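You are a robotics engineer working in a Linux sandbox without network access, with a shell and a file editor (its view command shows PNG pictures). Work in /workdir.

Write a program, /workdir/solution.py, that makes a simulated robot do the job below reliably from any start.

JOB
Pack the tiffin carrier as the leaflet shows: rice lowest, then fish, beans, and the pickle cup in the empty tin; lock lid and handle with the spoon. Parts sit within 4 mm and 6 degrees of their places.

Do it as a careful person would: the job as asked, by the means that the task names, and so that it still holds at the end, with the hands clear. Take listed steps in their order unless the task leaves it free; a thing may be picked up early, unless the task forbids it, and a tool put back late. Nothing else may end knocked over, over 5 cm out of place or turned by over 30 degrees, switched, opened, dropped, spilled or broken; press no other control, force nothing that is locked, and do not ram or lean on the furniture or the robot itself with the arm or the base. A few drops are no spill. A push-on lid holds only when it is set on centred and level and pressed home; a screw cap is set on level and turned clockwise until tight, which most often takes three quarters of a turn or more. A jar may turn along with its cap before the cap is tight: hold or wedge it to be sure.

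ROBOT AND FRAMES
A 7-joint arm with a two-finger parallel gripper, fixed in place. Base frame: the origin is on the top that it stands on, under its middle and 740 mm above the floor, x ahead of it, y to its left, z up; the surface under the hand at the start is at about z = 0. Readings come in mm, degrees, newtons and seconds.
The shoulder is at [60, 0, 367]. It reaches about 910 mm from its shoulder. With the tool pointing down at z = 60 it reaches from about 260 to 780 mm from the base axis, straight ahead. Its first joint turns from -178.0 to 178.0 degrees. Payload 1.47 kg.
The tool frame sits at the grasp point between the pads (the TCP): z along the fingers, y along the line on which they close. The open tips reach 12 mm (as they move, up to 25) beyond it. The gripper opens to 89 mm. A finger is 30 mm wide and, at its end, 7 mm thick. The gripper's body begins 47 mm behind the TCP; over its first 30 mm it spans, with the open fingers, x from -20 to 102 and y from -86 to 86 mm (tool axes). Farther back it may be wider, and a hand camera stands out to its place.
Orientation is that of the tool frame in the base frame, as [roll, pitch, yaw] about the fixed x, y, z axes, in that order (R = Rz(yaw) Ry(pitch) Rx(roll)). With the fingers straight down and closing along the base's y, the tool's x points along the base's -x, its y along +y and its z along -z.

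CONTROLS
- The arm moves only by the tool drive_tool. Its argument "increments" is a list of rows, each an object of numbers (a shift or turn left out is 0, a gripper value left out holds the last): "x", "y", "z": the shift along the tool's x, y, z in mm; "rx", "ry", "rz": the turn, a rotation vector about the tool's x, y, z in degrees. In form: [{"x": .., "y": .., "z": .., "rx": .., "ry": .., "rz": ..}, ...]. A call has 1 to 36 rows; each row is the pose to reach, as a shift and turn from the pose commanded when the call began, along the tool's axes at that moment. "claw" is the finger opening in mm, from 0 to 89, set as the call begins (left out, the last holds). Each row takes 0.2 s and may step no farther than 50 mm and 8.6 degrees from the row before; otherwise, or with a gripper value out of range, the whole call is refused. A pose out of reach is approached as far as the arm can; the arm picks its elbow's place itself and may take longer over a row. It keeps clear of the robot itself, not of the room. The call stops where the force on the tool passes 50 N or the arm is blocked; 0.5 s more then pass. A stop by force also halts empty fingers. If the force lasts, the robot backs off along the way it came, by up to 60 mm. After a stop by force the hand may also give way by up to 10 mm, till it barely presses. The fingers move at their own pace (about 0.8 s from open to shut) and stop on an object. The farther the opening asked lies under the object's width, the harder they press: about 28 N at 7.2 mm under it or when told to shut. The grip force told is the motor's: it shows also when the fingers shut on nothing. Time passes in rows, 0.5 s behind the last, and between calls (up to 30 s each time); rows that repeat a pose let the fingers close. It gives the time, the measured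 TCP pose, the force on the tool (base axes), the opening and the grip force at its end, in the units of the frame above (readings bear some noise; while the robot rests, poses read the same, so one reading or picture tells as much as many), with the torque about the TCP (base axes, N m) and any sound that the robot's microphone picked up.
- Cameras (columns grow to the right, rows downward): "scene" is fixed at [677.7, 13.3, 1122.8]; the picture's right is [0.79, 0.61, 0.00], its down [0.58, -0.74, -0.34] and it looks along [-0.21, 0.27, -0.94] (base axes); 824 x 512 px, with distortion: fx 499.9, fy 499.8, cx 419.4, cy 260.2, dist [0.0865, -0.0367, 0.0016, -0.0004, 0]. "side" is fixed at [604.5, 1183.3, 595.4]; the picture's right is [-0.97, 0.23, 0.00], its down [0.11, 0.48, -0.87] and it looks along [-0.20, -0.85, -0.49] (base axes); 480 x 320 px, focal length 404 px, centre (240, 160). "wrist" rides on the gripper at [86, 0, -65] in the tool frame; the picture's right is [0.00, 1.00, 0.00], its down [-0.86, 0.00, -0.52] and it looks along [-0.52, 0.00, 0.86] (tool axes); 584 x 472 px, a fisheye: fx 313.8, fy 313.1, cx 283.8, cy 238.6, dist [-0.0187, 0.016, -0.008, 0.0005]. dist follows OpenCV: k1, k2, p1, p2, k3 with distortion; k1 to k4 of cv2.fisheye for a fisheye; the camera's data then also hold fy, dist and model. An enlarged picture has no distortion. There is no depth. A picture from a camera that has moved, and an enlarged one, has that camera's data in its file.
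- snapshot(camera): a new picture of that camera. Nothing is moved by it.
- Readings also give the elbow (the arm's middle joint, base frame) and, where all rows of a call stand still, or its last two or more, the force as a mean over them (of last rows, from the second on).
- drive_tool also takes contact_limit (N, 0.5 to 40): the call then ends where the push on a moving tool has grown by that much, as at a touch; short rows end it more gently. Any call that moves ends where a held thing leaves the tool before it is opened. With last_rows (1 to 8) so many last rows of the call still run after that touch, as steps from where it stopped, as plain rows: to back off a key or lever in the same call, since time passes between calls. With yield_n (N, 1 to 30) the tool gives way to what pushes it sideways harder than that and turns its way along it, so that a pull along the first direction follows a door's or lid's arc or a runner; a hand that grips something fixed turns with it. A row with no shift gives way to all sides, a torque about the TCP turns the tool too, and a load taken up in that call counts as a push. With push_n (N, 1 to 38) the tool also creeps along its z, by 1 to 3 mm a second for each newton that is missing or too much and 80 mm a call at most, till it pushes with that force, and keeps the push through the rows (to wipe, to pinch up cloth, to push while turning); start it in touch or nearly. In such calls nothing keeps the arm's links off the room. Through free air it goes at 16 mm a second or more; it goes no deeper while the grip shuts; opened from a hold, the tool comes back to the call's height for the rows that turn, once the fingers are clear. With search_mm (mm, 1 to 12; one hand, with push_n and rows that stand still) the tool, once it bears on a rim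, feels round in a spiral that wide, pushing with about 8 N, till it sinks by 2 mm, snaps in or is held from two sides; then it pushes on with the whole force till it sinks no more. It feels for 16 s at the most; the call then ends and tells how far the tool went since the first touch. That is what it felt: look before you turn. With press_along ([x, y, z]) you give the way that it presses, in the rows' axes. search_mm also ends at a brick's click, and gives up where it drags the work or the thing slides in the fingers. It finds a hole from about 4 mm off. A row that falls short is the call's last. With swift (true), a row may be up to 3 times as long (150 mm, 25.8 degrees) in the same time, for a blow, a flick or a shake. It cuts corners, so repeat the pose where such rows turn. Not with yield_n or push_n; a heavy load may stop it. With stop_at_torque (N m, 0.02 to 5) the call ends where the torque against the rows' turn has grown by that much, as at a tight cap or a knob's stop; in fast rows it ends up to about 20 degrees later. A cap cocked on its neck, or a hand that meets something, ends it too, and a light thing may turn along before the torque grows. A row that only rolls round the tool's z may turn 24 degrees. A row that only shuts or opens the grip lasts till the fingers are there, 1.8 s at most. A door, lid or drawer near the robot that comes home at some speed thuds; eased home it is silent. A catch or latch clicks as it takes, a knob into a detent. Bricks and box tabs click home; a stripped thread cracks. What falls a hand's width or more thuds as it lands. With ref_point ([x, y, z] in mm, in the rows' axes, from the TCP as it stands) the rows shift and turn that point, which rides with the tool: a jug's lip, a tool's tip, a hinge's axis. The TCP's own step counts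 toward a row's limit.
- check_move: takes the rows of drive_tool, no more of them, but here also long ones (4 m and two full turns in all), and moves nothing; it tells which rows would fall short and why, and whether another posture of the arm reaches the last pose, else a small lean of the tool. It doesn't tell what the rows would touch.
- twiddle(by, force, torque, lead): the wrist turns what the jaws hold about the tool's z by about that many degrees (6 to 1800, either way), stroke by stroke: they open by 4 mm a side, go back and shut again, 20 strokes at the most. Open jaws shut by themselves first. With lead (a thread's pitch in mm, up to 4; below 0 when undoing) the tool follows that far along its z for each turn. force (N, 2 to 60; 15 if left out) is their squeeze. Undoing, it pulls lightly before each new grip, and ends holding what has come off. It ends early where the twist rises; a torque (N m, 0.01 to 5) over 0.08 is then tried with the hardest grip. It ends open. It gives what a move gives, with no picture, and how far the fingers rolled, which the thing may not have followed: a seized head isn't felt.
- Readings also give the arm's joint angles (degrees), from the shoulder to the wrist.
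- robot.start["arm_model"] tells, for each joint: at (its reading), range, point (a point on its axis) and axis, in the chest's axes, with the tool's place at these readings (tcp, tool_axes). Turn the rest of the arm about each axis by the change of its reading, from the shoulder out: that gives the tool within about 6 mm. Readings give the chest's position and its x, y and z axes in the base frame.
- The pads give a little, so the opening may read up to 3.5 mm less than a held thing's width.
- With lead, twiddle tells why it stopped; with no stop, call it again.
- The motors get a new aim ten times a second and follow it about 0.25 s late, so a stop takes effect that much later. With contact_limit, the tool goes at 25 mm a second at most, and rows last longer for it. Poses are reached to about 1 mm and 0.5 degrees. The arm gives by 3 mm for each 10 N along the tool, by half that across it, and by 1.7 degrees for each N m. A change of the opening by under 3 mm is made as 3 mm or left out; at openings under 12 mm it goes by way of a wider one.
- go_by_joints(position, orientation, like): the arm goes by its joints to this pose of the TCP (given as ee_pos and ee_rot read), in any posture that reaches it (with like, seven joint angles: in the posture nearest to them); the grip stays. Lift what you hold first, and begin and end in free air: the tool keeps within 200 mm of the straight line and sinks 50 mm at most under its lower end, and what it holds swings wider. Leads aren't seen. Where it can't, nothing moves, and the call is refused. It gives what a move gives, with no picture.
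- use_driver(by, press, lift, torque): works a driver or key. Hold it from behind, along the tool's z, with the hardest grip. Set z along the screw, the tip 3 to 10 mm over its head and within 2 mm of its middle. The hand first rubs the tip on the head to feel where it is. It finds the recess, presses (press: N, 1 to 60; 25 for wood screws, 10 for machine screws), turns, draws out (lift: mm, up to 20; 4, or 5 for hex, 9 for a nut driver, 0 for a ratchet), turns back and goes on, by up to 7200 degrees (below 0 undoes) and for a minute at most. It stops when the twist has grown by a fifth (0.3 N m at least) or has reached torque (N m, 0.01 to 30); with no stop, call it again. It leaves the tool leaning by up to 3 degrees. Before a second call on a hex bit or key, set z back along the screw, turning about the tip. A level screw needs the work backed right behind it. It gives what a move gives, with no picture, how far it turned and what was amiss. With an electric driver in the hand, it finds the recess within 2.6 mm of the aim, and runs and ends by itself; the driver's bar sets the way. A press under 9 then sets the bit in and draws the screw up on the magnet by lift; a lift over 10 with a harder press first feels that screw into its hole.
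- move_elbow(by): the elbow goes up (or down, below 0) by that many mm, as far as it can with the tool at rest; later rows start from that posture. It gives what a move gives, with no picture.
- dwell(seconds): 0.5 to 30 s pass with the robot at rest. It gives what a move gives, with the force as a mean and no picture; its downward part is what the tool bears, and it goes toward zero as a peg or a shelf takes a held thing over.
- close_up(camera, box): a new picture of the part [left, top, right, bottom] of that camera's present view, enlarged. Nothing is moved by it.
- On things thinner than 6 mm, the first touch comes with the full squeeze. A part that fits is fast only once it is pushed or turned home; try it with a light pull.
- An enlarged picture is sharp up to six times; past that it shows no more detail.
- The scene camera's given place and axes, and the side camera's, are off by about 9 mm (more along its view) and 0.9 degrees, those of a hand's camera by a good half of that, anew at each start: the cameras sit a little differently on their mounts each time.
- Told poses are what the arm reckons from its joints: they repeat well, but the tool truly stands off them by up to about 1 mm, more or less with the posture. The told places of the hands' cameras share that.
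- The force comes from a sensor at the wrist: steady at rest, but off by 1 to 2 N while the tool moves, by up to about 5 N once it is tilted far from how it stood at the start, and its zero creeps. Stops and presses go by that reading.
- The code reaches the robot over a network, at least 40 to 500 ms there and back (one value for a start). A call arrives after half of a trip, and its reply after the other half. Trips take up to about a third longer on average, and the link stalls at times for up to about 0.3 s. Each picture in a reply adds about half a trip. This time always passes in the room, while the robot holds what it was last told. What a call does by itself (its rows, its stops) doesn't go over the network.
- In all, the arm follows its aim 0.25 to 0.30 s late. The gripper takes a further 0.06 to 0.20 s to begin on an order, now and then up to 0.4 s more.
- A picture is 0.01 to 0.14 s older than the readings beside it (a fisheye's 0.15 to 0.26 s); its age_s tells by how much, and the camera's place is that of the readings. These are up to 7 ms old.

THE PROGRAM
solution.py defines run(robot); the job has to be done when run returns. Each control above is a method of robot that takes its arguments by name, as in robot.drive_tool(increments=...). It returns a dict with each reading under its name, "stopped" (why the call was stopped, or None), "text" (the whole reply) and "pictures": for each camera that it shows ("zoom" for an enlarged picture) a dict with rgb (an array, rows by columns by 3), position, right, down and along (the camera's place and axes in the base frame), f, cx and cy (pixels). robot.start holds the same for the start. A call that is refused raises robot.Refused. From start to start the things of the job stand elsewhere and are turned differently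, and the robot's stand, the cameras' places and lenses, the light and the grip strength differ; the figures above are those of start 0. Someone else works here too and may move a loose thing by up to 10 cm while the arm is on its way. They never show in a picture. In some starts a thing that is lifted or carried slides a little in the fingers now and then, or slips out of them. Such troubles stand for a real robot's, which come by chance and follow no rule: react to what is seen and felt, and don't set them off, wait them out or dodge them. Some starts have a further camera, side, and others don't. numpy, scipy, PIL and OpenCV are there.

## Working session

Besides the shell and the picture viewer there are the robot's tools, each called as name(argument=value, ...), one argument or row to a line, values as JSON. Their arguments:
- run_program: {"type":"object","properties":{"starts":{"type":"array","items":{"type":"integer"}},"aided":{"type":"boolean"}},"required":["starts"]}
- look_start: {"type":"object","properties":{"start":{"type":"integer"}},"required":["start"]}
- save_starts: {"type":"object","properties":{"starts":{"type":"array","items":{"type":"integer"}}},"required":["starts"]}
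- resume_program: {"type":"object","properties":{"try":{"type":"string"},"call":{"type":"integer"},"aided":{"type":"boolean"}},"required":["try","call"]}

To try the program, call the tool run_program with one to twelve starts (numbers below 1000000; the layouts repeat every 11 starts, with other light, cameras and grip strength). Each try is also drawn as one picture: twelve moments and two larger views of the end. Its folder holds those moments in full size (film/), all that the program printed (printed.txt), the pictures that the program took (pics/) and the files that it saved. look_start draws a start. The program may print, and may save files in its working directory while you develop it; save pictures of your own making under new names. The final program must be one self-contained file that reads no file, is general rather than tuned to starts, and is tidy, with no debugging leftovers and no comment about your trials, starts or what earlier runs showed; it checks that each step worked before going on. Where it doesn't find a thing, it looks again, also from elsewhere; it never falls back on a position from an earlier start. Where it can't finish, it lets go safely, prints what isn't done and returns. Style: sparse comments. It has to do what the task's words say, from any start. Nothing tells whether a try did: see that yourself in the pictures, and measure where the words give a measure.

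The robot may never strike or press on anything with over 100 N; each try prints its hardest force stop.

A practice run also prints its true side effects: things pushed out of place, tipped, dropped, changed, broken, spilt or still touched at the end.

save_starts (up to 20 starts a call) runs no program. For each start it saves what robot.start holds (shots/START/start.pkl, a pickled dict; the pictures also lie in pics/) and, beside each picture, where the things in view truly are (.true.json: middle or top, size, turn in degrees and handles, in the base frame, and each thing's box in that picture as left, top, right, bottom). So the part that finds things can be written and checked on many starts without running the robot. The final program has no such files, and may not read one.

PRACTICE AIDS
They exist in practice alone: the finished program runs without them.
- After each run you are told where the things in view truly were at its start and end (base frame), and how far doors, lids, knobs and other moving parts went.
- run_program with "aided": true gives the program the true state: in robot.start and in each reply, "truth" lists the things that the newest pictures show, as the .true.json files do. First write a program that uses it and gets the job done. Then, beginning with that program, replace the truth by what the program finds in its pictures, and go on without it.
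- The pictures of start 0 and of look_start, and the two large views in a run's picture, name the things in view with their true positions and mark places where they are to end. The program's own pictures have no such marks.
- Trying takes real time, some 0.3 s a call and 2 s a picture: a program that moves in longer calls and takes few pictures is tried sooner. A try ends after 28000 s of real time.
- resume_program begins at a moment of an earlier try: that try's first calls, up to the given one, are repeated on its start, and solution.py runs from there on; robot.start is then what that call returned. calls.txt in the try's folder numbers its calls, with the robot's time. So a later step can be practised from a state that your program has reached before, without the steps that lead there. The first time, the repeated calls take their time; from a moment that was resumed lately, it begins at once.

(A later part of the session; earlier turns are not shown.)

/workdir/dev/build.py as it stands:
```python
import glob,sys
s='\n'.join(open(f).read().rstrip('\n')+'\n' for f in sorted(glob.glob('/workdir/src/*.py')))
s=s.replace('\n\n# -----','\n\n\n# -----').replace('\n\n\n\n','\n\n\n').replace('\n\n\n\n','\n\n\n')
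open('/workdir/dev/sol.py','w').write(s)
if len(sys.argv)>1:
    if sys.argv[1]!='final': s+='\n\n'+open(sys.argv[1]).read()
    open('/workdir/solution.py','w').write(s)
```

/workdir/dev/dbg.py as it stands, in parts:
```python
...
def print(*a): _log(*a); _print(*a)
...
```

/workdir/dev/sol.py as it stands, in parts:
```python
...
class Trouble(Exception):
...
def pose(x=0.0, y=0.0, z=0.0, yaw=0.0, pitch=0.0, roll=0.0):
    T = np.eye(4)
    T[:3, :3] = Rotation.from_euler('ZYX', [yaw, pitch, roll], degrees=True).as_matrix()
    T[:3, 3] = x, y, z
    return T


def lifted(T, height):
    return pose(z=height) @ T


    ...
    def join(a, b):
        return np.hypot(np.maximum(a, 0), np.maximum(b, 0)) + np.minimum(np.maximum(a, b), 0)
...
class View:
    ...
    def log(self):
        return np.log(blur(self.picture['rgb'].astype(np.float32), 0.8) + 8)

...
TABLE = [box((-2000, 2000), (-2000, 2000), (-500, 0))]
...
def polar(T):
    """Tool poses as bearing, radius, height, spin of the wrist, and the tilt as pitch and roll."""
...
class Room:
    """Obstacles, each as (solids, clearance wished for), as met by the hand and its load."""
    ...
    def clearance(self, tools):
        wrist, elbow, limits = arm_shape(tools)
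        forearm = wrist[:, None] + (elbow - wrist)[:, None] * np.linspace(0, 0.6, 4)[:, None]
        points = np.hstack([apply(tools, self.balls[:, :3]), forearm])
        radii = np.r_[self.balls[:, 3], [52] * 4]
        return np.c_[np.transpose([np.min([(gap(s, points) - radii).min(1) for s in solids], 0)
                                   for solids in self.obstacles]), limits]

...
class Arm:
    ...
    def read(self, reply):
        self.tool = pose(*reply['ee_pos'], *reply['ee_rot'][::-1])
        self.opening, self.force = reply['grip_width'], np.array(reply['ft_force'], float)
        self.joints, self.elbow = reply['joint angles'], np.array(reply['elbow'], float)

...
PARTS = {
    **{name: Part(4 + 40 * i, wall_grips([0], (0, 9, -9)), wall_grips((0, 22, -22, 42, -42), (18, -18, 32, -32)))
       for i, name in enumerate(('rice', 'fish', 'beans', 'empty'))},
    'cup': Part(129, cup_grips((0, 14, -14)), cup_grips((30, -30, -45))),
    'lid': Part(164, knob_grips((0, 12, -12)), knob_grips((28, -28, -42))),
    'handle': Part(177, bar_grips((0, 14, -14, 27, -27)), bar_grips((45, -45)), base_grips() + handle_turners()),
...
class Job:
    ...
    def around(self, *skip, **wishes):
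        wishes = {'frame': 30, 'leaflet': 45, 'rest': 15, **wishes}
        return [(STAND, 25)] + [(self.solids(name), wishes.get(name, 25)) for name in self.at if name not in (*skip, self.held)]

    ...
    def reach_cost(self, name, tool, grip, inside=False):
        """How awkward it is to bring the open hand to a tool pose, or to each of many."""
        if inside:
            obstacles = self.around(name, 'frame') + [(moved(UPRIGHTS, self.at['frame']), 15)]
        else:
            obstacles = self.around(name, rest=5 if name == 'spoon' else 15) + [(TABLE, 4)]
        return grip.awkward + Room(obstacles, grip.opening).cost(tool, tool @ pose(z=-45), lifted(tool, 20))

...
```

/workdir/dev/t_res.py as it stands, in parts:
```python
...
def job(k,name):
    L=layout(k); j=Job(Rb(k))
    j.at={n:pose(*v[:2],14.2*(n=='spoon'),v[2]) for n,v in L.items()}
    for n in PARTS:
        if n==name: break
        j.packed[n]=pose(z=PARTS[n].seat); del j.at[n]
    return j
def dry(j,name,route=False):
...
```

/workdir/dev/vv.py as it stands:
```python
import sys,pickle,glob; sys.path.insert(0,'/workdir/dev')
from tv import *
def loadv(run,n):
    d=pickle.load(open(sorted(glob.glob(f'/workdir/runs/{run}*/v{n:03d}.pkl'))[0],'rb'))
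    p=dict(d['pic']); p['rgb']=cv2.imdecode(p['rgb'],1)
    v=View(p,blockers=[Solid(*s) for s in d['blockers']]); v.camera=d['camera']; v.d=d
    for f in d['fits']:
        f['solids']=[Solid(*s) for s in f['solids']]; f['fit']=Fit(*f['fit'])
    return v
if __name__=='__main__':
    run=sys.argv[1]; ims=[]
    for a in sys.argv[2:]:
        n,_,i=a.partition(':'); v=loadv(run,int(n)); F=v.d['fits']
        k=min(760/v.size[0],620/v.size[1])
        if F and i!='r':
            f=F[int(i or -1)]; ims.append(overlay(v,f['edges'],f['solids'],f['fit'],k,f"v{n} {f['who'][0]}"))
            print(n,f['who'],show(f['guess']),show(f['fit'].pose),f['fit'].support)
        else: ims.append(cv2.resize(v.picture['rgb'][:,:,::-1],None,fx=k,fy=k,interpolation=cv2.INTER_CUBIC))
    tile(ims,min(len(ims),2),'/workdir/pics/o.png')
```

```bash
cd /workdir; python3 dev/build.py dev/dbg.py; rm -rf dev/src_029; cp -r src dev/src_029; cat > dev/sumry.py <<'E'
# sumry.py RUN : compact per-start summary from traced logs
import sys,glob,re
for d in sorted(glob.glob(f'/workdir/runs/{sys.argv[1]}_start*'),key=lambda s:int(s.split('start')[-1])):
    k=int(d.split('start')[-1]); L=open(d+'/log.txt').read().split('\n')
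    ev=[]
    for l in L:
        m=re.match(r'\[(\d+) (\d+)\] +(.*)',l)
        if not m: 
            if 'Error' in l: ev.append('CRASH '+l)
            continue
        t=m[3]
        if t.startswith('** MOVED'):
            n=t.split()[2]; v=[float(x) for x in re.findall(r'-?\d+\.?\d*',t)]
            dd=((v[0]-v[5])**2+(v[1]-v[6])**2)**.5
            if n in('frame','leaflet','rest') or dd>12: ev.append(f'{m[1]}:mv {n} {dd:.0f}'+(f' tilt{v[9]:.0f}' if v[9]>8 else ''))
        elif t.startswith('** WRONG'): ev.append(f"{m[1]}:wrong {','.join(re.findall(r'[a-z]{3,}',t[8:]))}")
        elif 'left the tool' in t: ev.append(f'{m[1]}:SLIP')
        elif 'blocked' in t or 'passed' in t: ev.append(f'{m[1]}:BLOCK')
        elif t.startswith('Trouble') or t.startswith('Not done'): ev.append(f'{m[1]}:{t[:60]}')
        elif t.startswith('set down'): ev.append(f'{m[1]}:down {t.split()[2]}')
        elif t.startswith('The carrier'): ev.append(f'OK {m[2]}s')
    print(k,f'L{k%11}',' | '.join(ev[:14]+ev[-1:]*(len(ev)>14)))
E
python3 dev/sumry.py 018
```

```text
11 L0 OK 719s
12 L1 228:SLIP | 228:Trouble: the arm was stopped. | 247:SLIP | 247:Trouble: the arm was stopped. | 300:Trouble: the handle slipped out. | 320:SLIP | 320:Trouble: the arm was stopped. | 342:wrong handle | 358:wrong handle | 362:Trouble: the handle is not to be seen. | 367:wrong handle | 383:wrong handle | 399:wrong handle | 403:Trouble: the handle is not to be seen. | 572:Not done (the handle is not to be seen): handle, spoon
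13 L2 98:mv beans 88 | 99:Trouble: the beans has moved. | 107:Trouble: the beans is out of reach. | 115:Trouble: the beans is out of reach. | 123:Trouble: the beans is out of reach. | 131:Trouble: the beans is out of reach. | 139:Trouble: the beans is out of reach. | 147:Trouble: the beans is out of reach. | 155:Trouble: the beans is out of reach. | 156:Not done (the beans is out of reach): beans, empty, cup, lid
14 L3 106:mv beans 75 | 109:Trouble: the fingers missed the beans. | OK 934s
16 L5 98:mv beans 76 | 99:Trouble: the beans has moved. | 210:Trouble: the fingers met something at the cup. | 221:Trouble: the fingers met something at the cup. | 232:Trouble: the fingers met something at the cup. | 243:Trouble: the fingers met something at the cup. | 254:Trouble: the fingers met something at the cup. | 264:Trouble: the fingers met something at the cup. | 274:Trouble: the fingers met something at the cup. | 285:Trouble: the fingers met something at the cup. | 286:Not done (the fingers met something at the cup): cup, lid, h
17 L6 284:SLIP | 284:Trouble: the arm was stopped. | 298:Trouble: the spoon is out of reach. | 311:Trouble: the spoon is out of reach. | 324:Trouble: the spoon is out of reach. | 337:Trouble: the spoon is out of reach. | 350:Trouble: the spoon is out of reach. | 363:Trouble: the spoon is out of reach. | 377:Trouble: the spoon is out of reach. | 378:Not done (the spoon is out of reach): spoon
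18 L7 OK 733s
19 L8 OK 852s
20 L9 142:mv empty 100 | 143:Trouble: the empty has moved. | OK 823s
21 L10 67:mv fish 62 | 69:Trouble: the fish has moved. | 215:Trouble: the fingers met something at the cup. | 223:Trouble: the fingers met something at the cup. | 234:Trouble: the fingers met something at the cup. | 245:Trouble: the fingers met something at the cup. | 256:Trouble: the fingers met something at the cup. | 257:BLOCK | OK 836s
26 L4 10:wrong empty | 28:wrong empty | 65:wrong empty | 77:mv fish 119 | 77:mv empty 20 | 82:wrong empty | 117:wrong empty | 122:mv beans 72 | 123:Trouble: the beans has moved. | 128:wrong empty | OK 870s
```

run_program(
  starts=[51,52,53,54,55,56,57,58,59,60,61],
  aided=true,
)

```text
start 51: the program ran to its end; ended at 851 s after 356 calls; force stops 0; side effects: none; picture: runs/029_start51/film.png
truly, at the start (base frame, mm): carrier frame middle [243.0, 305.0, 106.0], turned -180.0 degrees; rice tin middle [481.0, 11.0, 23.0], turned 126.0 degrees; chilli fish tin middle [435.0, 470.0, 23.0], turned 34.0 degrees; bean tin middle [205.0, 116.0, 23.0], turned 55.0 degrees; empty tin middle [252.0, 489.0, 23.0], turned 136.0 degrees; pickle cup middle [366.0, -161.0, 15.0], turned -33.0 degrees; carrier lid middle [249.0, -116.0, 13.0], turned 78.0 degrees; carrying handle middle [216.0, 726.0, 30.0], turned 18.0 degrees; locking spoon middle [356.0, 237.0, 19.0], turned 77.0 degrees; spoon rest middle [354.0, 225.0, 10.0], turned 77.0 degrees; leaflet middle [22.0, 476.0, 133.0], turned 95.0 degrees
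truly, at the end (base frame, mm): carrier frame middle [243.0, 305.0, 106.0], turned 180.0 degrees; rice tin middle [243.0, 306.0, 27.0], turned 179.0 degrees; chilli fish tin middle [244.0, 305.0, 67.0], turned 0.0 degrees; bean tin middle [243.0, 305.0, 107.0], turned 0.0 degrees; empty tin middle [244.0, 306.0, 147.0], turned -1.0 degrees; pickle cup middle [244.0, 307.0, 144.0], turned 29.0 degrees; carrier lid middle [244.0, 306.0, 177.0], turned -180.0 degrees; carrying handle middle [243.0, 305.0, 207.0], turned 1.0 degrees; locking spoon middle [258.0, 306.0, 190.0], turned 0.0 degrees; spoon rest middle [353.0, 225.0, 10.0], turned 78.0 degrees; leaflet middle [22.0, 476.0, 133.0], turned 95.0 degrees
The carrier is packed and locked.

start 52: the program ran to its end; ended at 825 s after 354 calls; force stops 0; side effects: none; picture: runs/029_start52/film.png
truly, at the start (base frame, mm): carrier frame middle [481.0, -152.0, 106.0], turned -64.0 degrees; rice tin middle [264.0, -346.0, 23.0], turned 150.0 degrees; chilli fish tin middle [616.0, -299.0, 23.0], turned 179.0 degrees; bean tin middle [283.0, -178.0, 23.0], turned 10.0 degrees; empty tin middle [658.0, -127.0, 23.0], turned -15.0 degrees; pickle cup middle [97.0, -410.0, 15.0], turned -9.0 degrees; carrier lid middle [56.0, -308.0, 13.0], turned -3.0 degrees; carrying handle middle [808.0, -288.0, 30.0], turned 155.0 degrees; locking spoon middle [522.0, -415.0, 19.0], turned -12.0 degrees; spoon rest middle [510.0, -412.0, 10.0], turned -12.0 degrees
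truly, at the end (base frame, mm): carrier frame middle [481.0, -152.0, 106.0], turned -63.0 degrees; rice tin middle [482.0, -152.0, 27.0], turned 117.0 degrees; chilli fish tin middle [482.0, -152.0, 67.0], turned 117.0 degrees; bean tin middle [482.0, -152.0, 107.0], turned -63.0 degrees; empty tin middle [482.0, -152.0, 147.0], turned -63.0 degrees; pickle cup middle [480.0, -152.0, 144.0], turned 47.0 degrees; carrier lid middle [481.0, -153.0, 177.0], turned 116.0 degrees; carrying handle middle [482.0, -153.0, 207.0], turned 116.0 degrees; locking spoon middle [489.0, -166.0, 190.0], turned -63.0 degrees; leaflet middle [620.0, 97.0, 133.0], turned 13.0 degrees; spoon rest middle [510.0, -412.0, 10.0], turned -12.0 degrees
The carrier is packed and locked.

start 53: the program ran to its end; ended at 1012 s after 425 calls; force stops 0; side effects: none; picture: runs/029_start53/film.png
truly, at the start (base frame, mm): carrier frame middle [442.0, 45.0, 106.0], turned -35.0 degrees; rice tin middle [336.0, -207.0, 23.0], turned -33.0 degrees; chilli fish tin middle [670.0, 80.0, 23.0], turned -151.0 degrees; bean tin middle [294.0, -34.0, 23.0], turned -128.0 degrees; empty tin middle [565.0, 172.0, 23.0], turned 39.0 degrees; pickle cup middle [304.0, -380.0, 15.0], turned 86.0 degrees; carrier lid middle [164.0, -337.0, 13.0], turned 84.0 degrees; carrying handle middle [771.0, 171.0, 30.0], turned 118.0 degrees; locking spoon middle [522.0, -75.0, 19.0], turned 42.0 degrees; spoon rest middle [513.0, -83.0, 10.0], turned 42.0 degrees
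truly, at the end (base frame, mm): carrier frame middle [443.0, 45.0, 106.0], turned -35.0 degrees; rice tin middle [442.0, 45.0, 27.0], turned -35.0 degrees; chilli fish tin middle [443.0, 46.0, 67.0], turned 145.0 degrees; bean tin middle [443.0, 45.0, 107.0], turned -35.0 degrees; empty tin middle [443.0, 45.0, 147.0], turned -35.0 degrees; pickle cup middle [443.0, 44.0, 144.0], turned -146.0 degrees; carrier lid middle [444.0, 44.0, 177.0], turned 145.0 degrees; carrying handle middle [444.0, 45.0, 207.0], turned 145.0 degrees; locking spoon middle [456.0, 37.0, 190.0], turned -35.0 degrees; leaflet middle [328.0, 330.0, 133.0], turned 44.0 degrees; spoon rest middle [513.0, -83.0, 10.0], turned 42.0 degrees
Trouble: the arm was stopped.
The carrier is packed and locked.

start 54: the program ran to its end; ended at 887 s after 351 calls; force stops 0; side effects: none; picture: runs/029_start54/film.png
truly, at the start (base frame, mm): carrier frame middle [369.0, 171.0, 106.0], turned -75.0 degrees; rice tin middle [521.0, -22.0, 23.0], turned -158.0 degrees; chilli fish tin middle [491.0, 418.0, 23.0], turned -95.0 degrees; bean tin middle [293.0, 18.0, 23.0], turned 90.0 degrees; empty tin middle [345.0, 362.0, 23.0], turned 94.0 degrees; pickle cup middle [549.0, -144.0, 15.0], turned 93.0 degrees; carrier lid middle [268.0, -167.0, 13.0], turned 92.0 degrees; carrying handle middle [482.0, 570.0, 30.0], turned -10.0 degrees; locking spoon middle [529.0, 232.0, 19.0], turned 94.0 degrees; spoon rest middle [530.0, 220.0, 10.0], turned 94.0 degrees
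truly, at the end (base frame, mm): carrier frame middle [370.0, 171.0, 106.0], turned -74.0 degrees; rice tin middle [371.0, 170.0, 27.0], turned -74.0 degrees; chilli fish tin middle [370.0, 170.0, 67.0], turned -74.0 degrees; bean tin middle [371.0, 171.0, 107.0], turned 106.0 degrees; empty tin middle [371.0, 172.0, 147.0], turned 106.0 degrees; pickle cup middle [370.0, 170.0, 144.0], turned -162.0 degrees; carrier lid middle [371.0, 170.0, 177.0], turned 106.0 degrees; carrying handle middle [371.0, 170.0, 207.0], turned 105.0 degrees; locking spoon middle [365.0, 185.0, 190.0], turned 105.0 degrees; spoon rest middle [530.0, 220.0, 10.0], turned 94.0 degrees; leaflet middle [148.0, 366.0, 133.0], turned 91.0 degrees
Trouble: the empty has moved.
The carrier is packed and locked.

start 55: the program ran to its end; ended at 804 s after 345 calls; force stops 0; side effects: none; picture: runs/029_start55/film.png
truly, at the start (base frame, mm): carrier frame middle [347.0, 258.0, 106.0], turned -38.0 degrees; rice tin middle [556.0, 8.0, 23.0], turned 59.0 degrees; chilli fish tin middle [497.0, 540.0, 23.0], turned -136.0 degrees; bean tin middle [283.0, 82.0, 23.0], turned 65.0 degrees; empty tin middle [268.0, 480.0, 23.0], turned -59.0 degrees; pickle cup middle [407.0, 66.0, 15.0], turned -23.0 degrees; carrier lid middle [266.0, -117.0, 13.0], turned 79.0 degrees; carrying handle middle [263.0, 713.0, 30.0], turned 42.0 degrees; locking spoon middle [519.0, 228.0, 19.0], turned 80.0 degrees; leaflet middle [63.0, 481.0, 133.0], turned 87.0 degrees
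truly, at the end (base frame, mm): carrier frame middle [347.0, 258.0, 106.0], turned -38.0 degrees; rice tin middle [347.0, 259.0, 27.0], turned -38.0 degrees; chilli fish tin middle [347.0, 258.0, 67.0], turned 142.0 degrees; bean tin middle [347.0, 257.0, 107.0], turned -37.0 degrees; empty tin middle [347.0, 258.0, 147.0], turned 142.0 degrees; pickle cup middle [347.0, 258.0, 144.0], turned -31.0 degrees; carrier lid middle [347.0, 258.0, 177.0], turned 142.0 degrees; carrying handle middle [347.0, 258.0, 207.0], turned -38.0 degrees; locking spoon middle [359.0, 250.0, 190.0], turned -38.0 degrees; spoon rest middle [517.0, 216.0, 10.0], turned 80.0 degrees
The carrier is packed and locked.

start 56: the program ran to its end; ended at 704 s after 334 calls; force stops 0; side effects: none; picture: runs/029_start56/film.png
truly, at the start (base frame, mm): carrier frame middle [442.0, -19.0, 106.0], turned -41.0 degrees; rice tin middle [382.0, -203.0, 23.0], turned 146.0 degrees; chilli fish tin middle [682.0, 58.0, 23.0], turned 20.0 degrees; bean tin middle [259.0, -111.0, 23.0], turned 49.0 degrees; empty tin middle [532.0, 160.0, 23.0], turned -66.0 degrees; pickle cup middle [318.0, -296.0, 15.0], turned -68.0 degrees; carrier lid middle [151.0, -312.0, 13.0], turned -131.0 degrees; carrying handle middle [676.0, 308.0, 30.0], turned -178.0 degrees; locking spoon middle [557.0, -99.0, 19.0], turned 53.0 degrees; spoon rest middle [549.0, -109.0, 10.0], turned 53.0 degrees
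truly, at the end (base frame, mm): carrier frame middle [442.0, -19.0, 106.0], turned -41.0 degrees; rice tin middle [442.0, -19.0, 27.0], turned 139.0 degrees; chilli fish tin middle [442.0, -19.0, 67.0], turned -41.0 degrees; bean tin middle [443.0, -19.0, 107.0], turned -41.0 degrees; empty tin middle [443.0, -19.0, 147.0], turned -41.0 degrees; pickle cup middle [440.0, -19.0, 144.0], turned -19.0 degrees; carrier lid middle [442.0, -20.0, 177.0], turned -41.0 degrees; carrying handle middle [443.0, -18.0, 207.0], turned 139.0 degrees; locking spoon middle [453.0, -30.0, 190.0], turned -42.0 degrees; leaflet middle [414.0, 316.0, 133.0], turned 45.0 degrees; spoon rest middle [549.0, -109.0, 10.0], turned 53.0 degrees
The carrier is packed and locked.

start 57: the program ran to its end; ended at 869 s after 355 calls; force stops 0; side effects: none; picture: runs/029_start57/film.png
truly, at the start (base frame, mm): carrier frame middle [423.0, 133.0, 106.0], turned -64.0 degrees; rice tin middle [403.0, -111.0, 23.0], turned 32.0 degrees; chilli fish tin middle [750.0, 219.0, 23.0], turned 69.0 degrees; bean tin middle [240.0, 75.0, 23.0], turned 47.0 degrees; empty tin middle [586.0, 258.0, 23.0], turned -128.0 degrees; pickle cup middle [295.0, -323.0, 15.0], turned -143.0 degrees; carrier lid middle [227.0, -198.0, 13.0], turned 15.0 degrees; carrying handle middle [661.0, 399.0, 30.0], turned 55.0 degrees; locking spoon middle [558.0, -9.0, 19.0], turned 38.0 degrees; spoon rest middle [548.0, -16.0, 10.0], turned 38.0 degrees
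truly, at the end (base frame, mm): carrier frame middle [422.0, 133.0, 106.0], turned -63.0 degrees; rice tin middle [422.0, 134.0, 27.0], turned -63.0 degrees; chilli fish tin middle [423.0, 134.0, 67.0], turned -64.0 degrees; bean tin middle [422.0, 134.0, 107.0], turned -63.0 degrees; empty tin middle [423.0, 134.0, 147.0], turned 116.0 degrees; pickle cup middle [423.0, 133.0, 144.0], turned -116.0 degrees; carrier lid middle [423.0, 134.0, 177.0], turned 117.0 degrees; carrying handle middle [423.0, 133.0, 207.0], turned -64.0 degrees; locking spoon middle [429.0, 121.0, 190.0], turned -63.0 degrees; spoon rest middle [548.0, -16.0, 10.0], turned 38.0 degrees
Trouble: the rice has moved.
The carrier is packed and locked.

start 58: the program ran to its end; ended at 811 s after 370 calls; force stops 0; side effects: none; picture: runs/029_start58/film.png
truly, at the start (base frame, mm): carrier frame middle [432.0, 105.0, 106.0], turned 41.0 degrees; rice tin middle [385.0, -80.0, 23.0], turned -101.0 degrees; chilli fish tin middle [703.0, 281.0, 23.0], turned -151.0 degrees; bean tin middle [236.0, 54.0, 23.0], turned 48.0 degrees; empty tin middle [512.0, 220.0, 23.0], turned -40.0 degrees; pickle cup middle [349.0, -281.0, 15.0], turned 140.0 degrees; carrier lid middle [181.0, -150.0, 13.0], turned 91.0 degrees; carrying handle middle [553.0, 407.0, 30.0], turned -81.0 degrees; locking spoon middle [617.0, 8.0, 19.0], turned 43.0 degrees; spoon rest middle [608.0, 0.0, 10.0], turned 43.0 degrees
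truly, at the end (base frame, mm): carrier frame middle [432.0, 105.0, 106.0], turned 41.0 degrees; rice tin middle [433.0, 104.0, 27.0], turned 40.0 degrees; chilli fish tin middle [432.0, 105.0, 67.0], turned -140.0 degrees; bean tin middle [433.0, 105.0, 107.0], turned 40.0 degrees; empty tin middle [433.0, 104.0, 147.0], turned 41.0 degrees; pickle cup middle [431.0, 105.0, 144.0], turned -180.0 degrees; carrier lid middle [433.0, 104.0, 177.0], turned -140.0 degrees; carrying handle middle [432.0, 104.0, 207.0], turned -140.0 degrees; locking spoon middle [443.0, 114.0, 190.0], turned 41.0 degrees; leaflet middle [315.0, 430.0, 133.0], turned 42.0 degrees; spoon rest middle [608.0, 0.0, 10.0], turned 44.0 degrees
The carrier is packed and locked.

start 59: the program ran to its end; ended at 419 s after 128 calls; force stops 0; side effects: none; picture: runs/029_start59/film.png
truly, at the start (base frame, mm): carrier frame middle [489.0, -241.0, 106.0], turned 140.0 degrees; rice tin middle [183.0, -179.0, 23.0], turned 141.0 degrees; chilli fish tin middle [705.0, -524.0, 23.0], turned -131.0 degrees; bean tin middle [410.0, -92.0, 23.0], turned 140.0 degrees; empty tin middle [629.0, -368.0, 23.0], turned 158.0 degrees; pickle cup middle [358.0, -270.0, 15.0], turned 119.0 degrees; carrier lid middle [257.0, 84.0, 13.0], turned -44.0 degrees; carrying handle middle [493.0, -460.0, 30.0], turned 20.0 degrees; locking spoon middle [287.0, -376.0, 19.0], turned -54.0 degrees; leaflet middle [786.0, -114.0, 133.0], turned -35.0 degrees
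truly, at the end (base frame, mm): carrier frame middle [489.0, -241.0, 106.0], turned 140.0 degrees; rice tin middle [487.0, -241.0, 27.0], turned 140.0 degrees; chilli fish tin middle [705.0, -524.0, 23.0], turned -131.0 degrees; bean tin middle [410.0, -92.0, 23.0], turned 140.0 degrees; empty tin middle [629.0, -368.0, 23.0], turned 158.0 degrees; pickle cup middle [358.0, -270.0, 15.0], turned 119.0 degrees; carrier lid middle [257.0, 84.0, 13.0], turned -44.0 degrees; carrying handle middle [493.0, -460.0, 30.0], turned 20.0 degrees; locking spoon middle [287.0, -376.0, 19.0], turned -54.0 degrees; leaflet middle [786.0, -114.0, 133.0], turned -35.0 degrees; spoon rest middle [280.0, -366.0, 10.0], turned -54.0 degrees
Trouble: the fish is out of reach.
Trouble: the fish is out of reach.
Trouble: the fish is out of reach.
Trouble: the fish is out of reach.
Trouble: the fish is out of reach.
Trouble: the fish is out of reach.
Trouble: the fish is out of reach.
Trouble: the fish is out of reach.
Not done (the fish is out of reach): fish, beans, empty, cup, lid, handle, spoon

start 60: the program ran to its end; ended at 804 s after 348 calls; force stops 0; side effects: none; picture: runs/029_start60/film.png
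truly, at the start (base frame, mm): carrier frame middle [354.0, 261.0, 106.0], turned -111.0 degrees; rice tin middle [453.0, 60.0, 23.0], turned -164.0 degrees; chilli fish tin middle [454.0, 456.0, 23.0], turned -156.0 degrees; bean tin middle [274.0, 75.0, 23.0], turned -93.0 degrees; empty tin middle [251.0, 471.0, 23.0], turned 166.0 degrees; pickle cup middle [506.0, -92.0, 15.0], turned 167.0 degrees; carrier lid middle [238.0, -129.0, 13.0], turned 92.0 degrees; carrying handle middle [442.0, 650.0, 30.0], turned -69.0 degrees; locking spoon middle [485.0, 263.0, 19.0], turned 83.0 degrees; leaflet middle [17.0, 477.0, 133.0], turned 88.0 degrees
truly, at the end (base frame, mm): carrier frame middle [354.0, 261.0, 106.0], turned -111.0 degrees; rice tin middle [354.0, 262.0, 27.0], turned -111.0 degrees; chilli fish tin middle [354.0, 261.0, 67.0], turned -111.0 degrees; bean tin middle [354.0, 260.0, 107.0], turned 68.0 degrees; empty tin middle [355.0, 261.0, 147.0], turned -112.0 degrees; pickle cup middle [354.0, 260.0, 144.0], turned -153.0 degrees; carrier lid middle [355.0, 262.0, 177.0], turned -111.0 degrees; carrying handle middle [355.0, 261.0, 207.0], turned -110.0 degrees; locking spoon middle [360.0, 276.0, 190.0], turned 69.0 degrees; spoon rest middle [483.0, 251.0, 10.0], turned 83.0 degrees
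The carrier is packed and locked.

start 61: the program ran to its end; ended at 822 s after 358 calls; force stops 0; side effects: none; picture: runs/029_start61/film.png
truly, at the start (base frame, mm): carrier frame middle [469.0, 60.0, 106.0], turned -24.0 degrees; rice tin middle [403.0, -206.0, 23.0], turned -120.0 degrees; chilli fish tin middle [659.0, 136.0, 23.0], turned 75.0 degrees; bean tin middle [281.0, -44.0, 23.0], turned 52.0 degrees; empty tin middle [552.0, 250.0, 23.0], turned 32.0 degrees; pickle cup middle [215.0, -336.0, 15.0], turned 119.0 degrees; carrier lid middle [131.0, -180.0, 13.0], turned 55.0 degrees; carrying handle middle [727.0, 319.0, 30.0], turned -13.0 degrees; locking spoon middle [553.0, -68.0, 19.0], turned 55.0 degrees; spoon rest middle [546.0, -78.0, 10.0], turned 55.0 degrees; leaflet middle [259.0, 329.0, 133.0], turned 62.0 degrees
truly, at the end (base frame, mm): carrier frame middle [469.0, 60.0, 106.0], turned -24.0 degrees; rice tin middle [470.0, 60.0, 27.0], turned -23.0 degrees; chilli fish tin middle [470.0, 60.0, 67.0], turned -23.0 degrees; bean tin middle [471.0, 60.0, 107.0], turned -23.0 degrees; empty tin middle [471.0, 60.0, 147.0], turned -23.0 degrees; pickle cup middle [469.0, 59.0, 144.0], turned -178.0 degrees; carrier lid middle [470.0, 60.0, 177.0], turned 156.0 degrees; carrying handle middle [471.0, 60.0, 207.0], turned -23.0 degrees; locking spoon middle [483.0, 54.0, 190.0], turned -23.0 degrees; spoon rest middle [546.0, -78.0, 10.0], turned 55.0 degrees
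Trouble: the lid slipped out.
The carrier is packed and locked.
```

```bash
cd /workdir; python3 dev/sumry.py 029
```

```text
51 L7 OK 850s
52 L8 OK 824s
53 L9 182:SLIP | 182:Trouble: the arm was stopped. | OK 1010s
54 L10 145:mv empty 73 | 147:Trouble: the empty has moved. | OK 886s
55 L0 OK 803s
56 L1 OK 703s
57 L2 36:mv rice 92 | 37:Trouble: the rice has moved. | OK 868s
58 L3 OK 810s
59 L4 71:Trouble: the fish is out of reach. | 79:Trouble: the fish is out of reach. | 87:Trouble: the fish is out of reach. | 95:Trouble: the fish is out of reach. | 103:Trouble: the fish is out of reach. | 111:Trouble: the fish is out of reach. | 119:Trouble: the fish is out of reach. | 127:Trouble: the fish is out of reach. | 128:Not done (the fish is out of reach): fish, beans, empty, cup
60 L5 OK 803s
61 L6 219:SLIP | 219:Trouble: the lid slipped out. | OK 821s
```

```bash
cd /workdir; W=200 dev/lg 029_start59 | sed -n '1,200p' | grep -v search | sed -n '8,26p'; echo; W=200 dev/lg 029_start53 'take cup' | grep -v 'search\|move_el' | head -24; echo;  W=200 dev/lg 029_start61 'take lid' | grep -v 'search\|move_el' | head -18; cd dev; cat > t_x.py <<'E'
from t_res import *
np.set_printoptions(precision=0,suppress=True,linewidth=200)
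j=job(4,'fish'); rows=[]
for g in PARTS['fish'].grips+PARTS['fish'].spare:
    T=j.at['fish']@g.tool
    R=Room(j.around('fish')+[(TABLE,4)],g.opening)
    cl=R.clearance(np.array([T,T@pose(z=-45),lifted(T,20)])).min(0)
    rows.append((j.reach_cost('fish',T,g),-cl[-4],polar(T),cl))
for r in sorted(rows,key=lambda r:r[:2])[:12]: print('%.0f'%r[0],r[2],r[3])
print(dry(j,'fish'))
E
python3 t_x.py
```

```text
[30 111] measure frame v14 0.67 [ 488.9 -241.4 0.5 139.8] ([489.0, -241.0], 0.0, 140.0, 0)
[32 111] survey {'frame': ([489.0, -241.0], 140)}
[35 131] measure rice v18 0.82 [ 183.5 -178.3 0.5 140.8] ([183.0, -179.0], 0.0, 141.0, 0)
[35 131] take rice polar [-66.5 234.6 54. 27.3 0. -0. ] grip [ -0. 47.4 54. 180. 0. 180. ]
[38 142] measure rice v19 0.85 [ 183.6 -178.8 -0.1 140.7] ([183.0, -179.0], 0.0, 141.0, 0)
[45 155] grasp rice v20 0.81 d=2.0 off [-0.1 0. 1.4 -0.2 0.3 -0. ] at [ 183.1 -179.5 19.6 140.6 0. -0.2] ([183.0, -179.0], 20.0, 141.0, 0) F [-0.1 0.2 -2.8] w 5.6
[47 164] measure frame v21 0.60 [ 488.5 -240.5 -0.3 139.8] ([489.0, -241.0], 0.0, 140.0, 0)
[48 164] grasp rice v22 0.70 d=0.3 off [-0.2 0.1 1.3 -0.4 0.3 0. ] at [ 481.2 -171.6 266.6 139.9 0.2 0.2] ([481.0, -171.0], 267.0, 140.0, 0) F [-0.1 0.3 -2.6] w 5.6
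[52 172] grasp rice v23 0.76 d=0.5 off [ 0.3 0.1 1.4 -0.4 0.2 0. ] at [ 489.1 -240. 222.3 139.9 -0.1 -0.1] ([489.0, -240.0], 222.0, 140.0, 0) F [-0.2 0.1 -2.4] w 5.6
[59 195] ! drive_tool touch row 6 [] [456.9, -276.7, 59.0] F [0.5, 0.4, -2.3] w 5.6 q [-26. 32. -8. 124. 12. 25. -4.]
[59 195] let go rice [ 0.6 0.6 3.7 0.1 -0.1 -0.2] F [ 0.5 0.4 -2.3] w 5.6 q [-26. 32. -8. 124. 12. 25. -4.]
[63 205] measure frame v24 0.71 [ 488.1 -240.7 0.5 139.9] ([489.0, -241.0], 0.0, 140.0, 0)
[64 205] seat v25 0.69 [ 0.5 0.9 0.1 -0.1 0.1 0.1]
[66 210] measure frame v26 0.72 [ 488.5 -241.4 0.7 139.8] ([489.0, -241.0], 0.0, 140.0, 0)
[68 210] survey {'frame': ([488.0, -241.0], 140)}
[71 229] measure fish v30 0.88 [ 704.9 -523.9 0.7 48.7] ([705.0, -524.0], 0.0, -131.0, 0)
[71 229] Trouble: the fish is out of reach.
[74 238] measure frame v31 0.71 [ 488.5 -241.8 0.3 139.7] ([489.0, -241.0], 0.0, 140.0, 0)
[76 238] survey {'frame': ([488.0, -242.0], 140)}

[171 445] take cup polar [-57.4 451.7 29. -2.6 0. -0. ] grip [ 0. 0. 29. -60. 0. 180.]
[174 452] measure cup v64 0.67 [ 304.2 -381.1 0.6 0. ] ([304.0, -380.0], 0.0, 86.0, 0)
[181 465] grasp cup v65 0.77 d=0.3 off [ 0.2 0.1 0.1 0.2 -0.2 0. ] at [ 303.5 -380.9 20.3 -0. 0.1 0.2] ([303.0, -380.0], 20.0, 86.0, 0) F [-0.3 -0.1 -1. ] w 48.0
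[182 473] ! drive_tool stopped in row 22: the held thing left the tool [] [379.3, -78.0, 208.0] F [0.2, -0.6, -0.4] w 0.4 q [ 7. -17. -22. 155. -10. 41. 1.]
[182 473] Trouble: the arm was stopped.
[182 473] let go cup [-16.7 136. 178.9 -92.6 -0.1 -0. ] F [ 0.2 -0.6 -0.4] w 0.4 q [ 7. -17. -22. 155. -10. 41. 1.]
[186 481] measure frame v66 0.56 [442.6 43.9 0.4 145.4] ([443.0, 45.0], 0.0, -35.0, 0)
[188 481] survey {'frame': ([443.0, 44.0], 145), 'cup': ([410.0, -64.0], 0)}
[192 499] measure cup v70 0.77 [408.9 -62.1 0.4 0. ] ([409.0, -62.0], 0.0, 129.0, 0)
[192 499] take cup polar [-10.1 354.3 29. -79.9 -0. -0. ] grip [ 0. -0. 29. -90. 0. 180.]
[195 509] measure cup v71 0.72 [408.9 -63.1 0.6 0. ] ([409.0, -62.0], 0.0, 129.0, 0)
[202 522] grasp cup v72 0.71 d=2.4 off [-1.8 0.4 1.2 0.4 0.1 0. ] at [408.7 -61.6 19.2 -0. -0.2 -0.5] ([409.0, -63.0], 20.0, 129.0, 0) F [-0.3 -0.6 -1.4] w 48.0
[204 531] measure frame v73 0.67 [442.3 45.2 -0.3 145.4] ([443.0, 45.0], 0.0, -35.0, 0)
[205 531] grasp cup v74 0.71 d=1.6 off [-3.1 -0.1 0.7 0.1 1.1 0.1] at [417.3 9.2 237.2 85.5 0.2 -0.8] ([419.0, 9.0], 238.0, -146.0, 1) F [-0.6 -0.4 -1.5] w 48.0
[209 538] grasp cup v75 0.77 d=0.3 off [-3. 0.1 0.9 0.1 1.1 0. ] at [442. 45.6 221.8 85.5 0. 0.2] ([444.0, 45.0], 222.0, -146.0, 2) F [-0.5 -0.3 -1.6] w 48.0
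[216 555] ! drive_tool touch row 7 [] [446.8, 44.9, 158.5] F [-1.0, -0.8, -0.3] w 48.0 q [-18. 4. 24. 144. -3. 33. 13.]
[216 555] let go cup [ -1.3 -0.7 128.7 -59.9 0. 0.1] F [-1. -0.8 -0.3] w 48.0 q [-18. 4. 24. 144. -3. 33. 13.]
[221 565] measure frame v76 0.72 [442.2 45.4 -0.1 145.3] ([443.0, 45.0], 0.0, -35.0, 0)
[222 565] seat v77 0.66 [-2.3 -1.2 -0. 0.1 -0.3 -0. ]
[222 565] take cup polar [ 6.7 387.5 158. -11.4 0.3 0. ] grip [ 0. -0. 29. -150. 0. -180.]
[225 573] measure cup v78 0.69 [444.8 45. 128.9 145.3] ([446.0, 45.0], 129.0, -146.0, 0)
[233 588] let go cup [ -1. 0.5 129.2 -0. -0.2 0.3] F [-0.5 -0.8 -0.3] w 48.0 q [ 4. 3. 3. 146. -0. 32. 12.]
[237 597] measure frame v79 0.72 [442.3 45.3 -0.3 145.3] ([443.0, 45.0], 0.0, -35.0, 0)
[238 597] seat v80 0.65 [-0.7 0.3 -0. -0.1 -0.1 -0. ]

[210 508] take lid polar [-68.2 198. 41.6 3.2 12. -0. ] grip [ -2. -3.4 41.6 -120. 12. 180. ]
[213 516] measure lid v75 0.73 [ 131.4 -180.1 0.2 55.1] ([131.0, -180.0], 0.0, 55.0, 0)
[219 528] ! drive_tool stopped in row 6: the held thing left the tool [] [133.0, -182.9, 60.9] F [-0.2, -0.6, -0.1] w 0.0 q [-45. 5. -20. 172. 6. 16. -7.]
[219 528] x check_grasp the lid slipped out
[219 528] Trouble: the lid slipped out.
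[219 528] let go lid [ 216.6 353.1 19.3 -101.6 -0. -0.1] F [-0.2 -0.6 -0.1] w 0.0 q [-45. 5. -20. 172. 6. 16. -7.]
[223 538] measure frame v76 0.66 [470.3 59.2 -0.1 156.5] ([469.0, 60.0], 0.0, -24.0, 0)
[225 538] survey {'frame': ([470.0, 59.0], 157)}
[229 559] measure lid v80 0.88 [ 133.2 -181.8 0.4 58.1] ([133.0, -182.0], 0.0, 58.0, 0)
[229 559] take lid polar [-68.5 199.6 41.6 -23.3 12. -0. ] grip [ -3.4 -2. 41.6 -150. 12. -180. ]
[232 567] measure lid v81 0.83 [ 132.9 -182. 0.1 58.1] ([133.0, -182.0], 0.0, 58.0, 0)
[237 576] grasp lid v82 0.86 d=0.8 off [-0.7 -0. -0.2 0.3 0.1 0.1] at [ 132.9 -181.7 20. 58. -0.1 -0.2] ([133.0, -182.0], 20.0, 58.0, 0) F [-0.3 -0.5 -1. ] w 17.7
[239 587] measure frame v83 0.69 [469.9 59.4 -0.9 156.5] ([469.0, 60.0], 0.0, -24.0, 0)
[240 587] grasp lid v84 0.79 d=0.9 off [-0. 0.2 0.1 0.1 0. 0.1] at [453.7 -12.8 238. 156.6 0.1 0.2] ([453.0, -12.0], 238.0, 157.0, 0) F [-0.1 -0.3 -1.2] w 17.7
[244 594] grasp lid v85 0.75 d=0.4 off [-0.2 0.2 0.3 -0.1 -0.1 0.2] at [470.7 59.1 221.8 156.5 0.1 -0.1] ([470.0, 60.0], 222.0, 157.0, 0) F [ 0.2 -0.3 -1. ] w 17.7
[251 609] ! drive_tool touch row 7 [] [474.1, 60.1, 205.6] F [0.4, -0.3, 0.7] w 17.7 q [ 1. 9. 7. 126. -1. 57. 2.]
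[251 609] let go lid [ -0. 0. 163.7 0. 0.1 0.1] F [ 0.4 -0.3 0.7] w 17.7 q [ 1. 9. 7. 126. -1. 57. 2.]
[255 616] measure frame v86 0.70 [470.1 60.3 0.1 156.5] ([469.0, 60.0], 0.0, -24.0, 0)
52 [-37. 794.  58.  44. -32.  -0.] [299.  82. 253.  39. 213. 398. 108. 224. 230. 222.  31.  -5. 483. 494.  42.]
52 [ -37.  794.   58. -136.   32.   -0.] [299.  82. 253.  39. 213. 398.  42. 207. 230. 222.  31.  -5. 483. 494.  42.]
53 [-41. 792.  58. -48. -32.  -0.] [300.  14. 209.  72. 209. 356.  81. 256. 264. 247.  31.  -9. 488. 493.  47.]
54 [-41. 792.  58. 132.  32.  -0.] [300.  14. 209.   6. 209. 356.  81. 256. 264. 195.  31.  -9. 488. 493.  47.]
54 [-39. 784.  54.  88.   0.  -0.] [339.  82. 265.  48. 246. 416.  97. 276. 283. 199.  29. -70. 566. 496. 170.]
54 [-39. 878.  54.  88.   0.  -0.] [ 372.   96.  281.  115.  254.  443.  169.  288.  287.  208.   29. -164.  661.  497.  170.]
54 [-39. 878.  54. -92.  -0.  -0.] [ 372.   96.  281.  115.  254.  443.  169.  288.  287.  270.   29. -164.  661.  497.  170.]
54 [-39. 784.  54. -92.   0.  -0.] [339.  82. 265.  48. 246. 416.  97. 276. 283. 261.  29. -70. 566. 496. 170.]
54 [-39. 784.  55.  88.   9.  -0.] [340.  69. 257.  46. 247. 408.  99. 281. 293. 182.  29. -72. 569. 496. 137.]
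54 [-39. 878.  55.  88.   9.  -0.] [ 375.   84.  273.  113.  256.  435.  172.  298.  297.  191.   29. -166.  663.  497.  137.]
54 [-39. 784.  55.  88.  -9.  -0.] [336.  98. 273.  51. 244. 424.  92. 271. 273. 218.  29. -69. 566. 496. 136.]
54 [-39. 878.  55.  88.  -9.  -0.] [ 368.  108.  288.  119.  253.  450.  167.  278.  277.  227.   29. -164.  661.  497.  136.]
(False, ['the fish is out of reach'])
```

```bash
cd /workdir; ls runs/016_start8 | grep -v pkl; cat runs/016_start8/printed.txt | head -20; W=200 dev/lg 016_start8 'take cup' | grep -v 'search\|move_el' | head -16; cd dev; python3 vv.py 016_start8 74:r 75:r
```

```text
calls.txt
film
film.png
log.txt
pics
printed.txt
solution.py
Trouble: the arm was stopped.
Trouble: the cup is not to be seen.
Trouble: the cup is not to be seen.
Trouble: the cup is not to be seen.
Trouble: the cup is not to be seen.
Trouble: the cup is not to be seen.
Trouble: the cup is not to be seen.
Trouble: the cup is not to be seen.
Not done (the cup is not to be seen): cup, lid, handle, spoon
[167 466] take cup polar [-84.8 410.9 36. -5.2 0. -0. ] grip [ 0. -0. 36. -90. 0. 180.]
[170 472] measure cup v69 0.76 [ 97.3 -409.3 0.2 0. ] ([97.0, -410.0], 0.0, -9.0, 0)
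[177 485] grasp cup v70 0.72 d=5.2 off [-2.3 -0.5 4.6 -0.1 -0. 0. ] at [ 97.4 -407. 15.2 -0. 0.4 0. ] ([97.0, -410.0], 20.0, -9.0, 0) F [-0.5 0.2 -1.2] w 47.6
[178 492] ! drive_tool stopped in row 25: the held thing left the tool ['heard: thud'] [385.2, -170.0, 269.2] F [-0.8, 0.2, -0.8] w 45.2 q [ -7. -16. -20. 143. -7. 53. 11.]
[178 492] Trouble: the arm was stopped.
[178 492] let go cup [ 28.9 94.9 228.6 -59. 0. 0.4] F [-0.8 0.2 -0.8] q [ -7. -16. -20. 143. -7. 53. 11.]
[182 499] measure frame v71 0.63 [ 481.1 -152.3 -0.4 116.1] ([481.0, -152.0], 0.0, -64.0, 0)
[184 499] survey {'frame': ([481.0, -152.0], 116)}
[184 499] ** WRONG {'cup': ([383.0, -168.0], [359.0, -179.0])}
[188 515] measure cup v75 0.23 [ 442.1 -140.8 -0. 0. ] ([359.0, -179.0], -5.0, 112.0, 90)
[189 515] measure cup v76 0.20 [ 211.6 -159.8 0.1 0. ] ([359.0, -179.0], -5.0, 112.0, 90)
[191 520] measure frame v77 0.64 [ 481.3 -152.2 -0.1 116.1] ([481.0, -152.0], 0.0, -64.0, 0)
[195 536] measure frame v80 0.65 [ 481.4 -150.7 0.6 116.3] ([481.0, -152.0], 0.0, -64.0, 0)
[199 553] measure frame v83 0.60 [ 480.4 -153. 0.1 116.2] ([481.0, -152.0], 0.0, -64.0, 0)
[203 569] measure frame v86 0.68 [ 481.4 -151.5 0.2 116.1] ([481.0, -152.0], 0.0, -64.0, 0)
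[205 569] survey {'frame': ([481.0, -152.0], 116), 'cup': ([106.0, -368.0], 0)}
```

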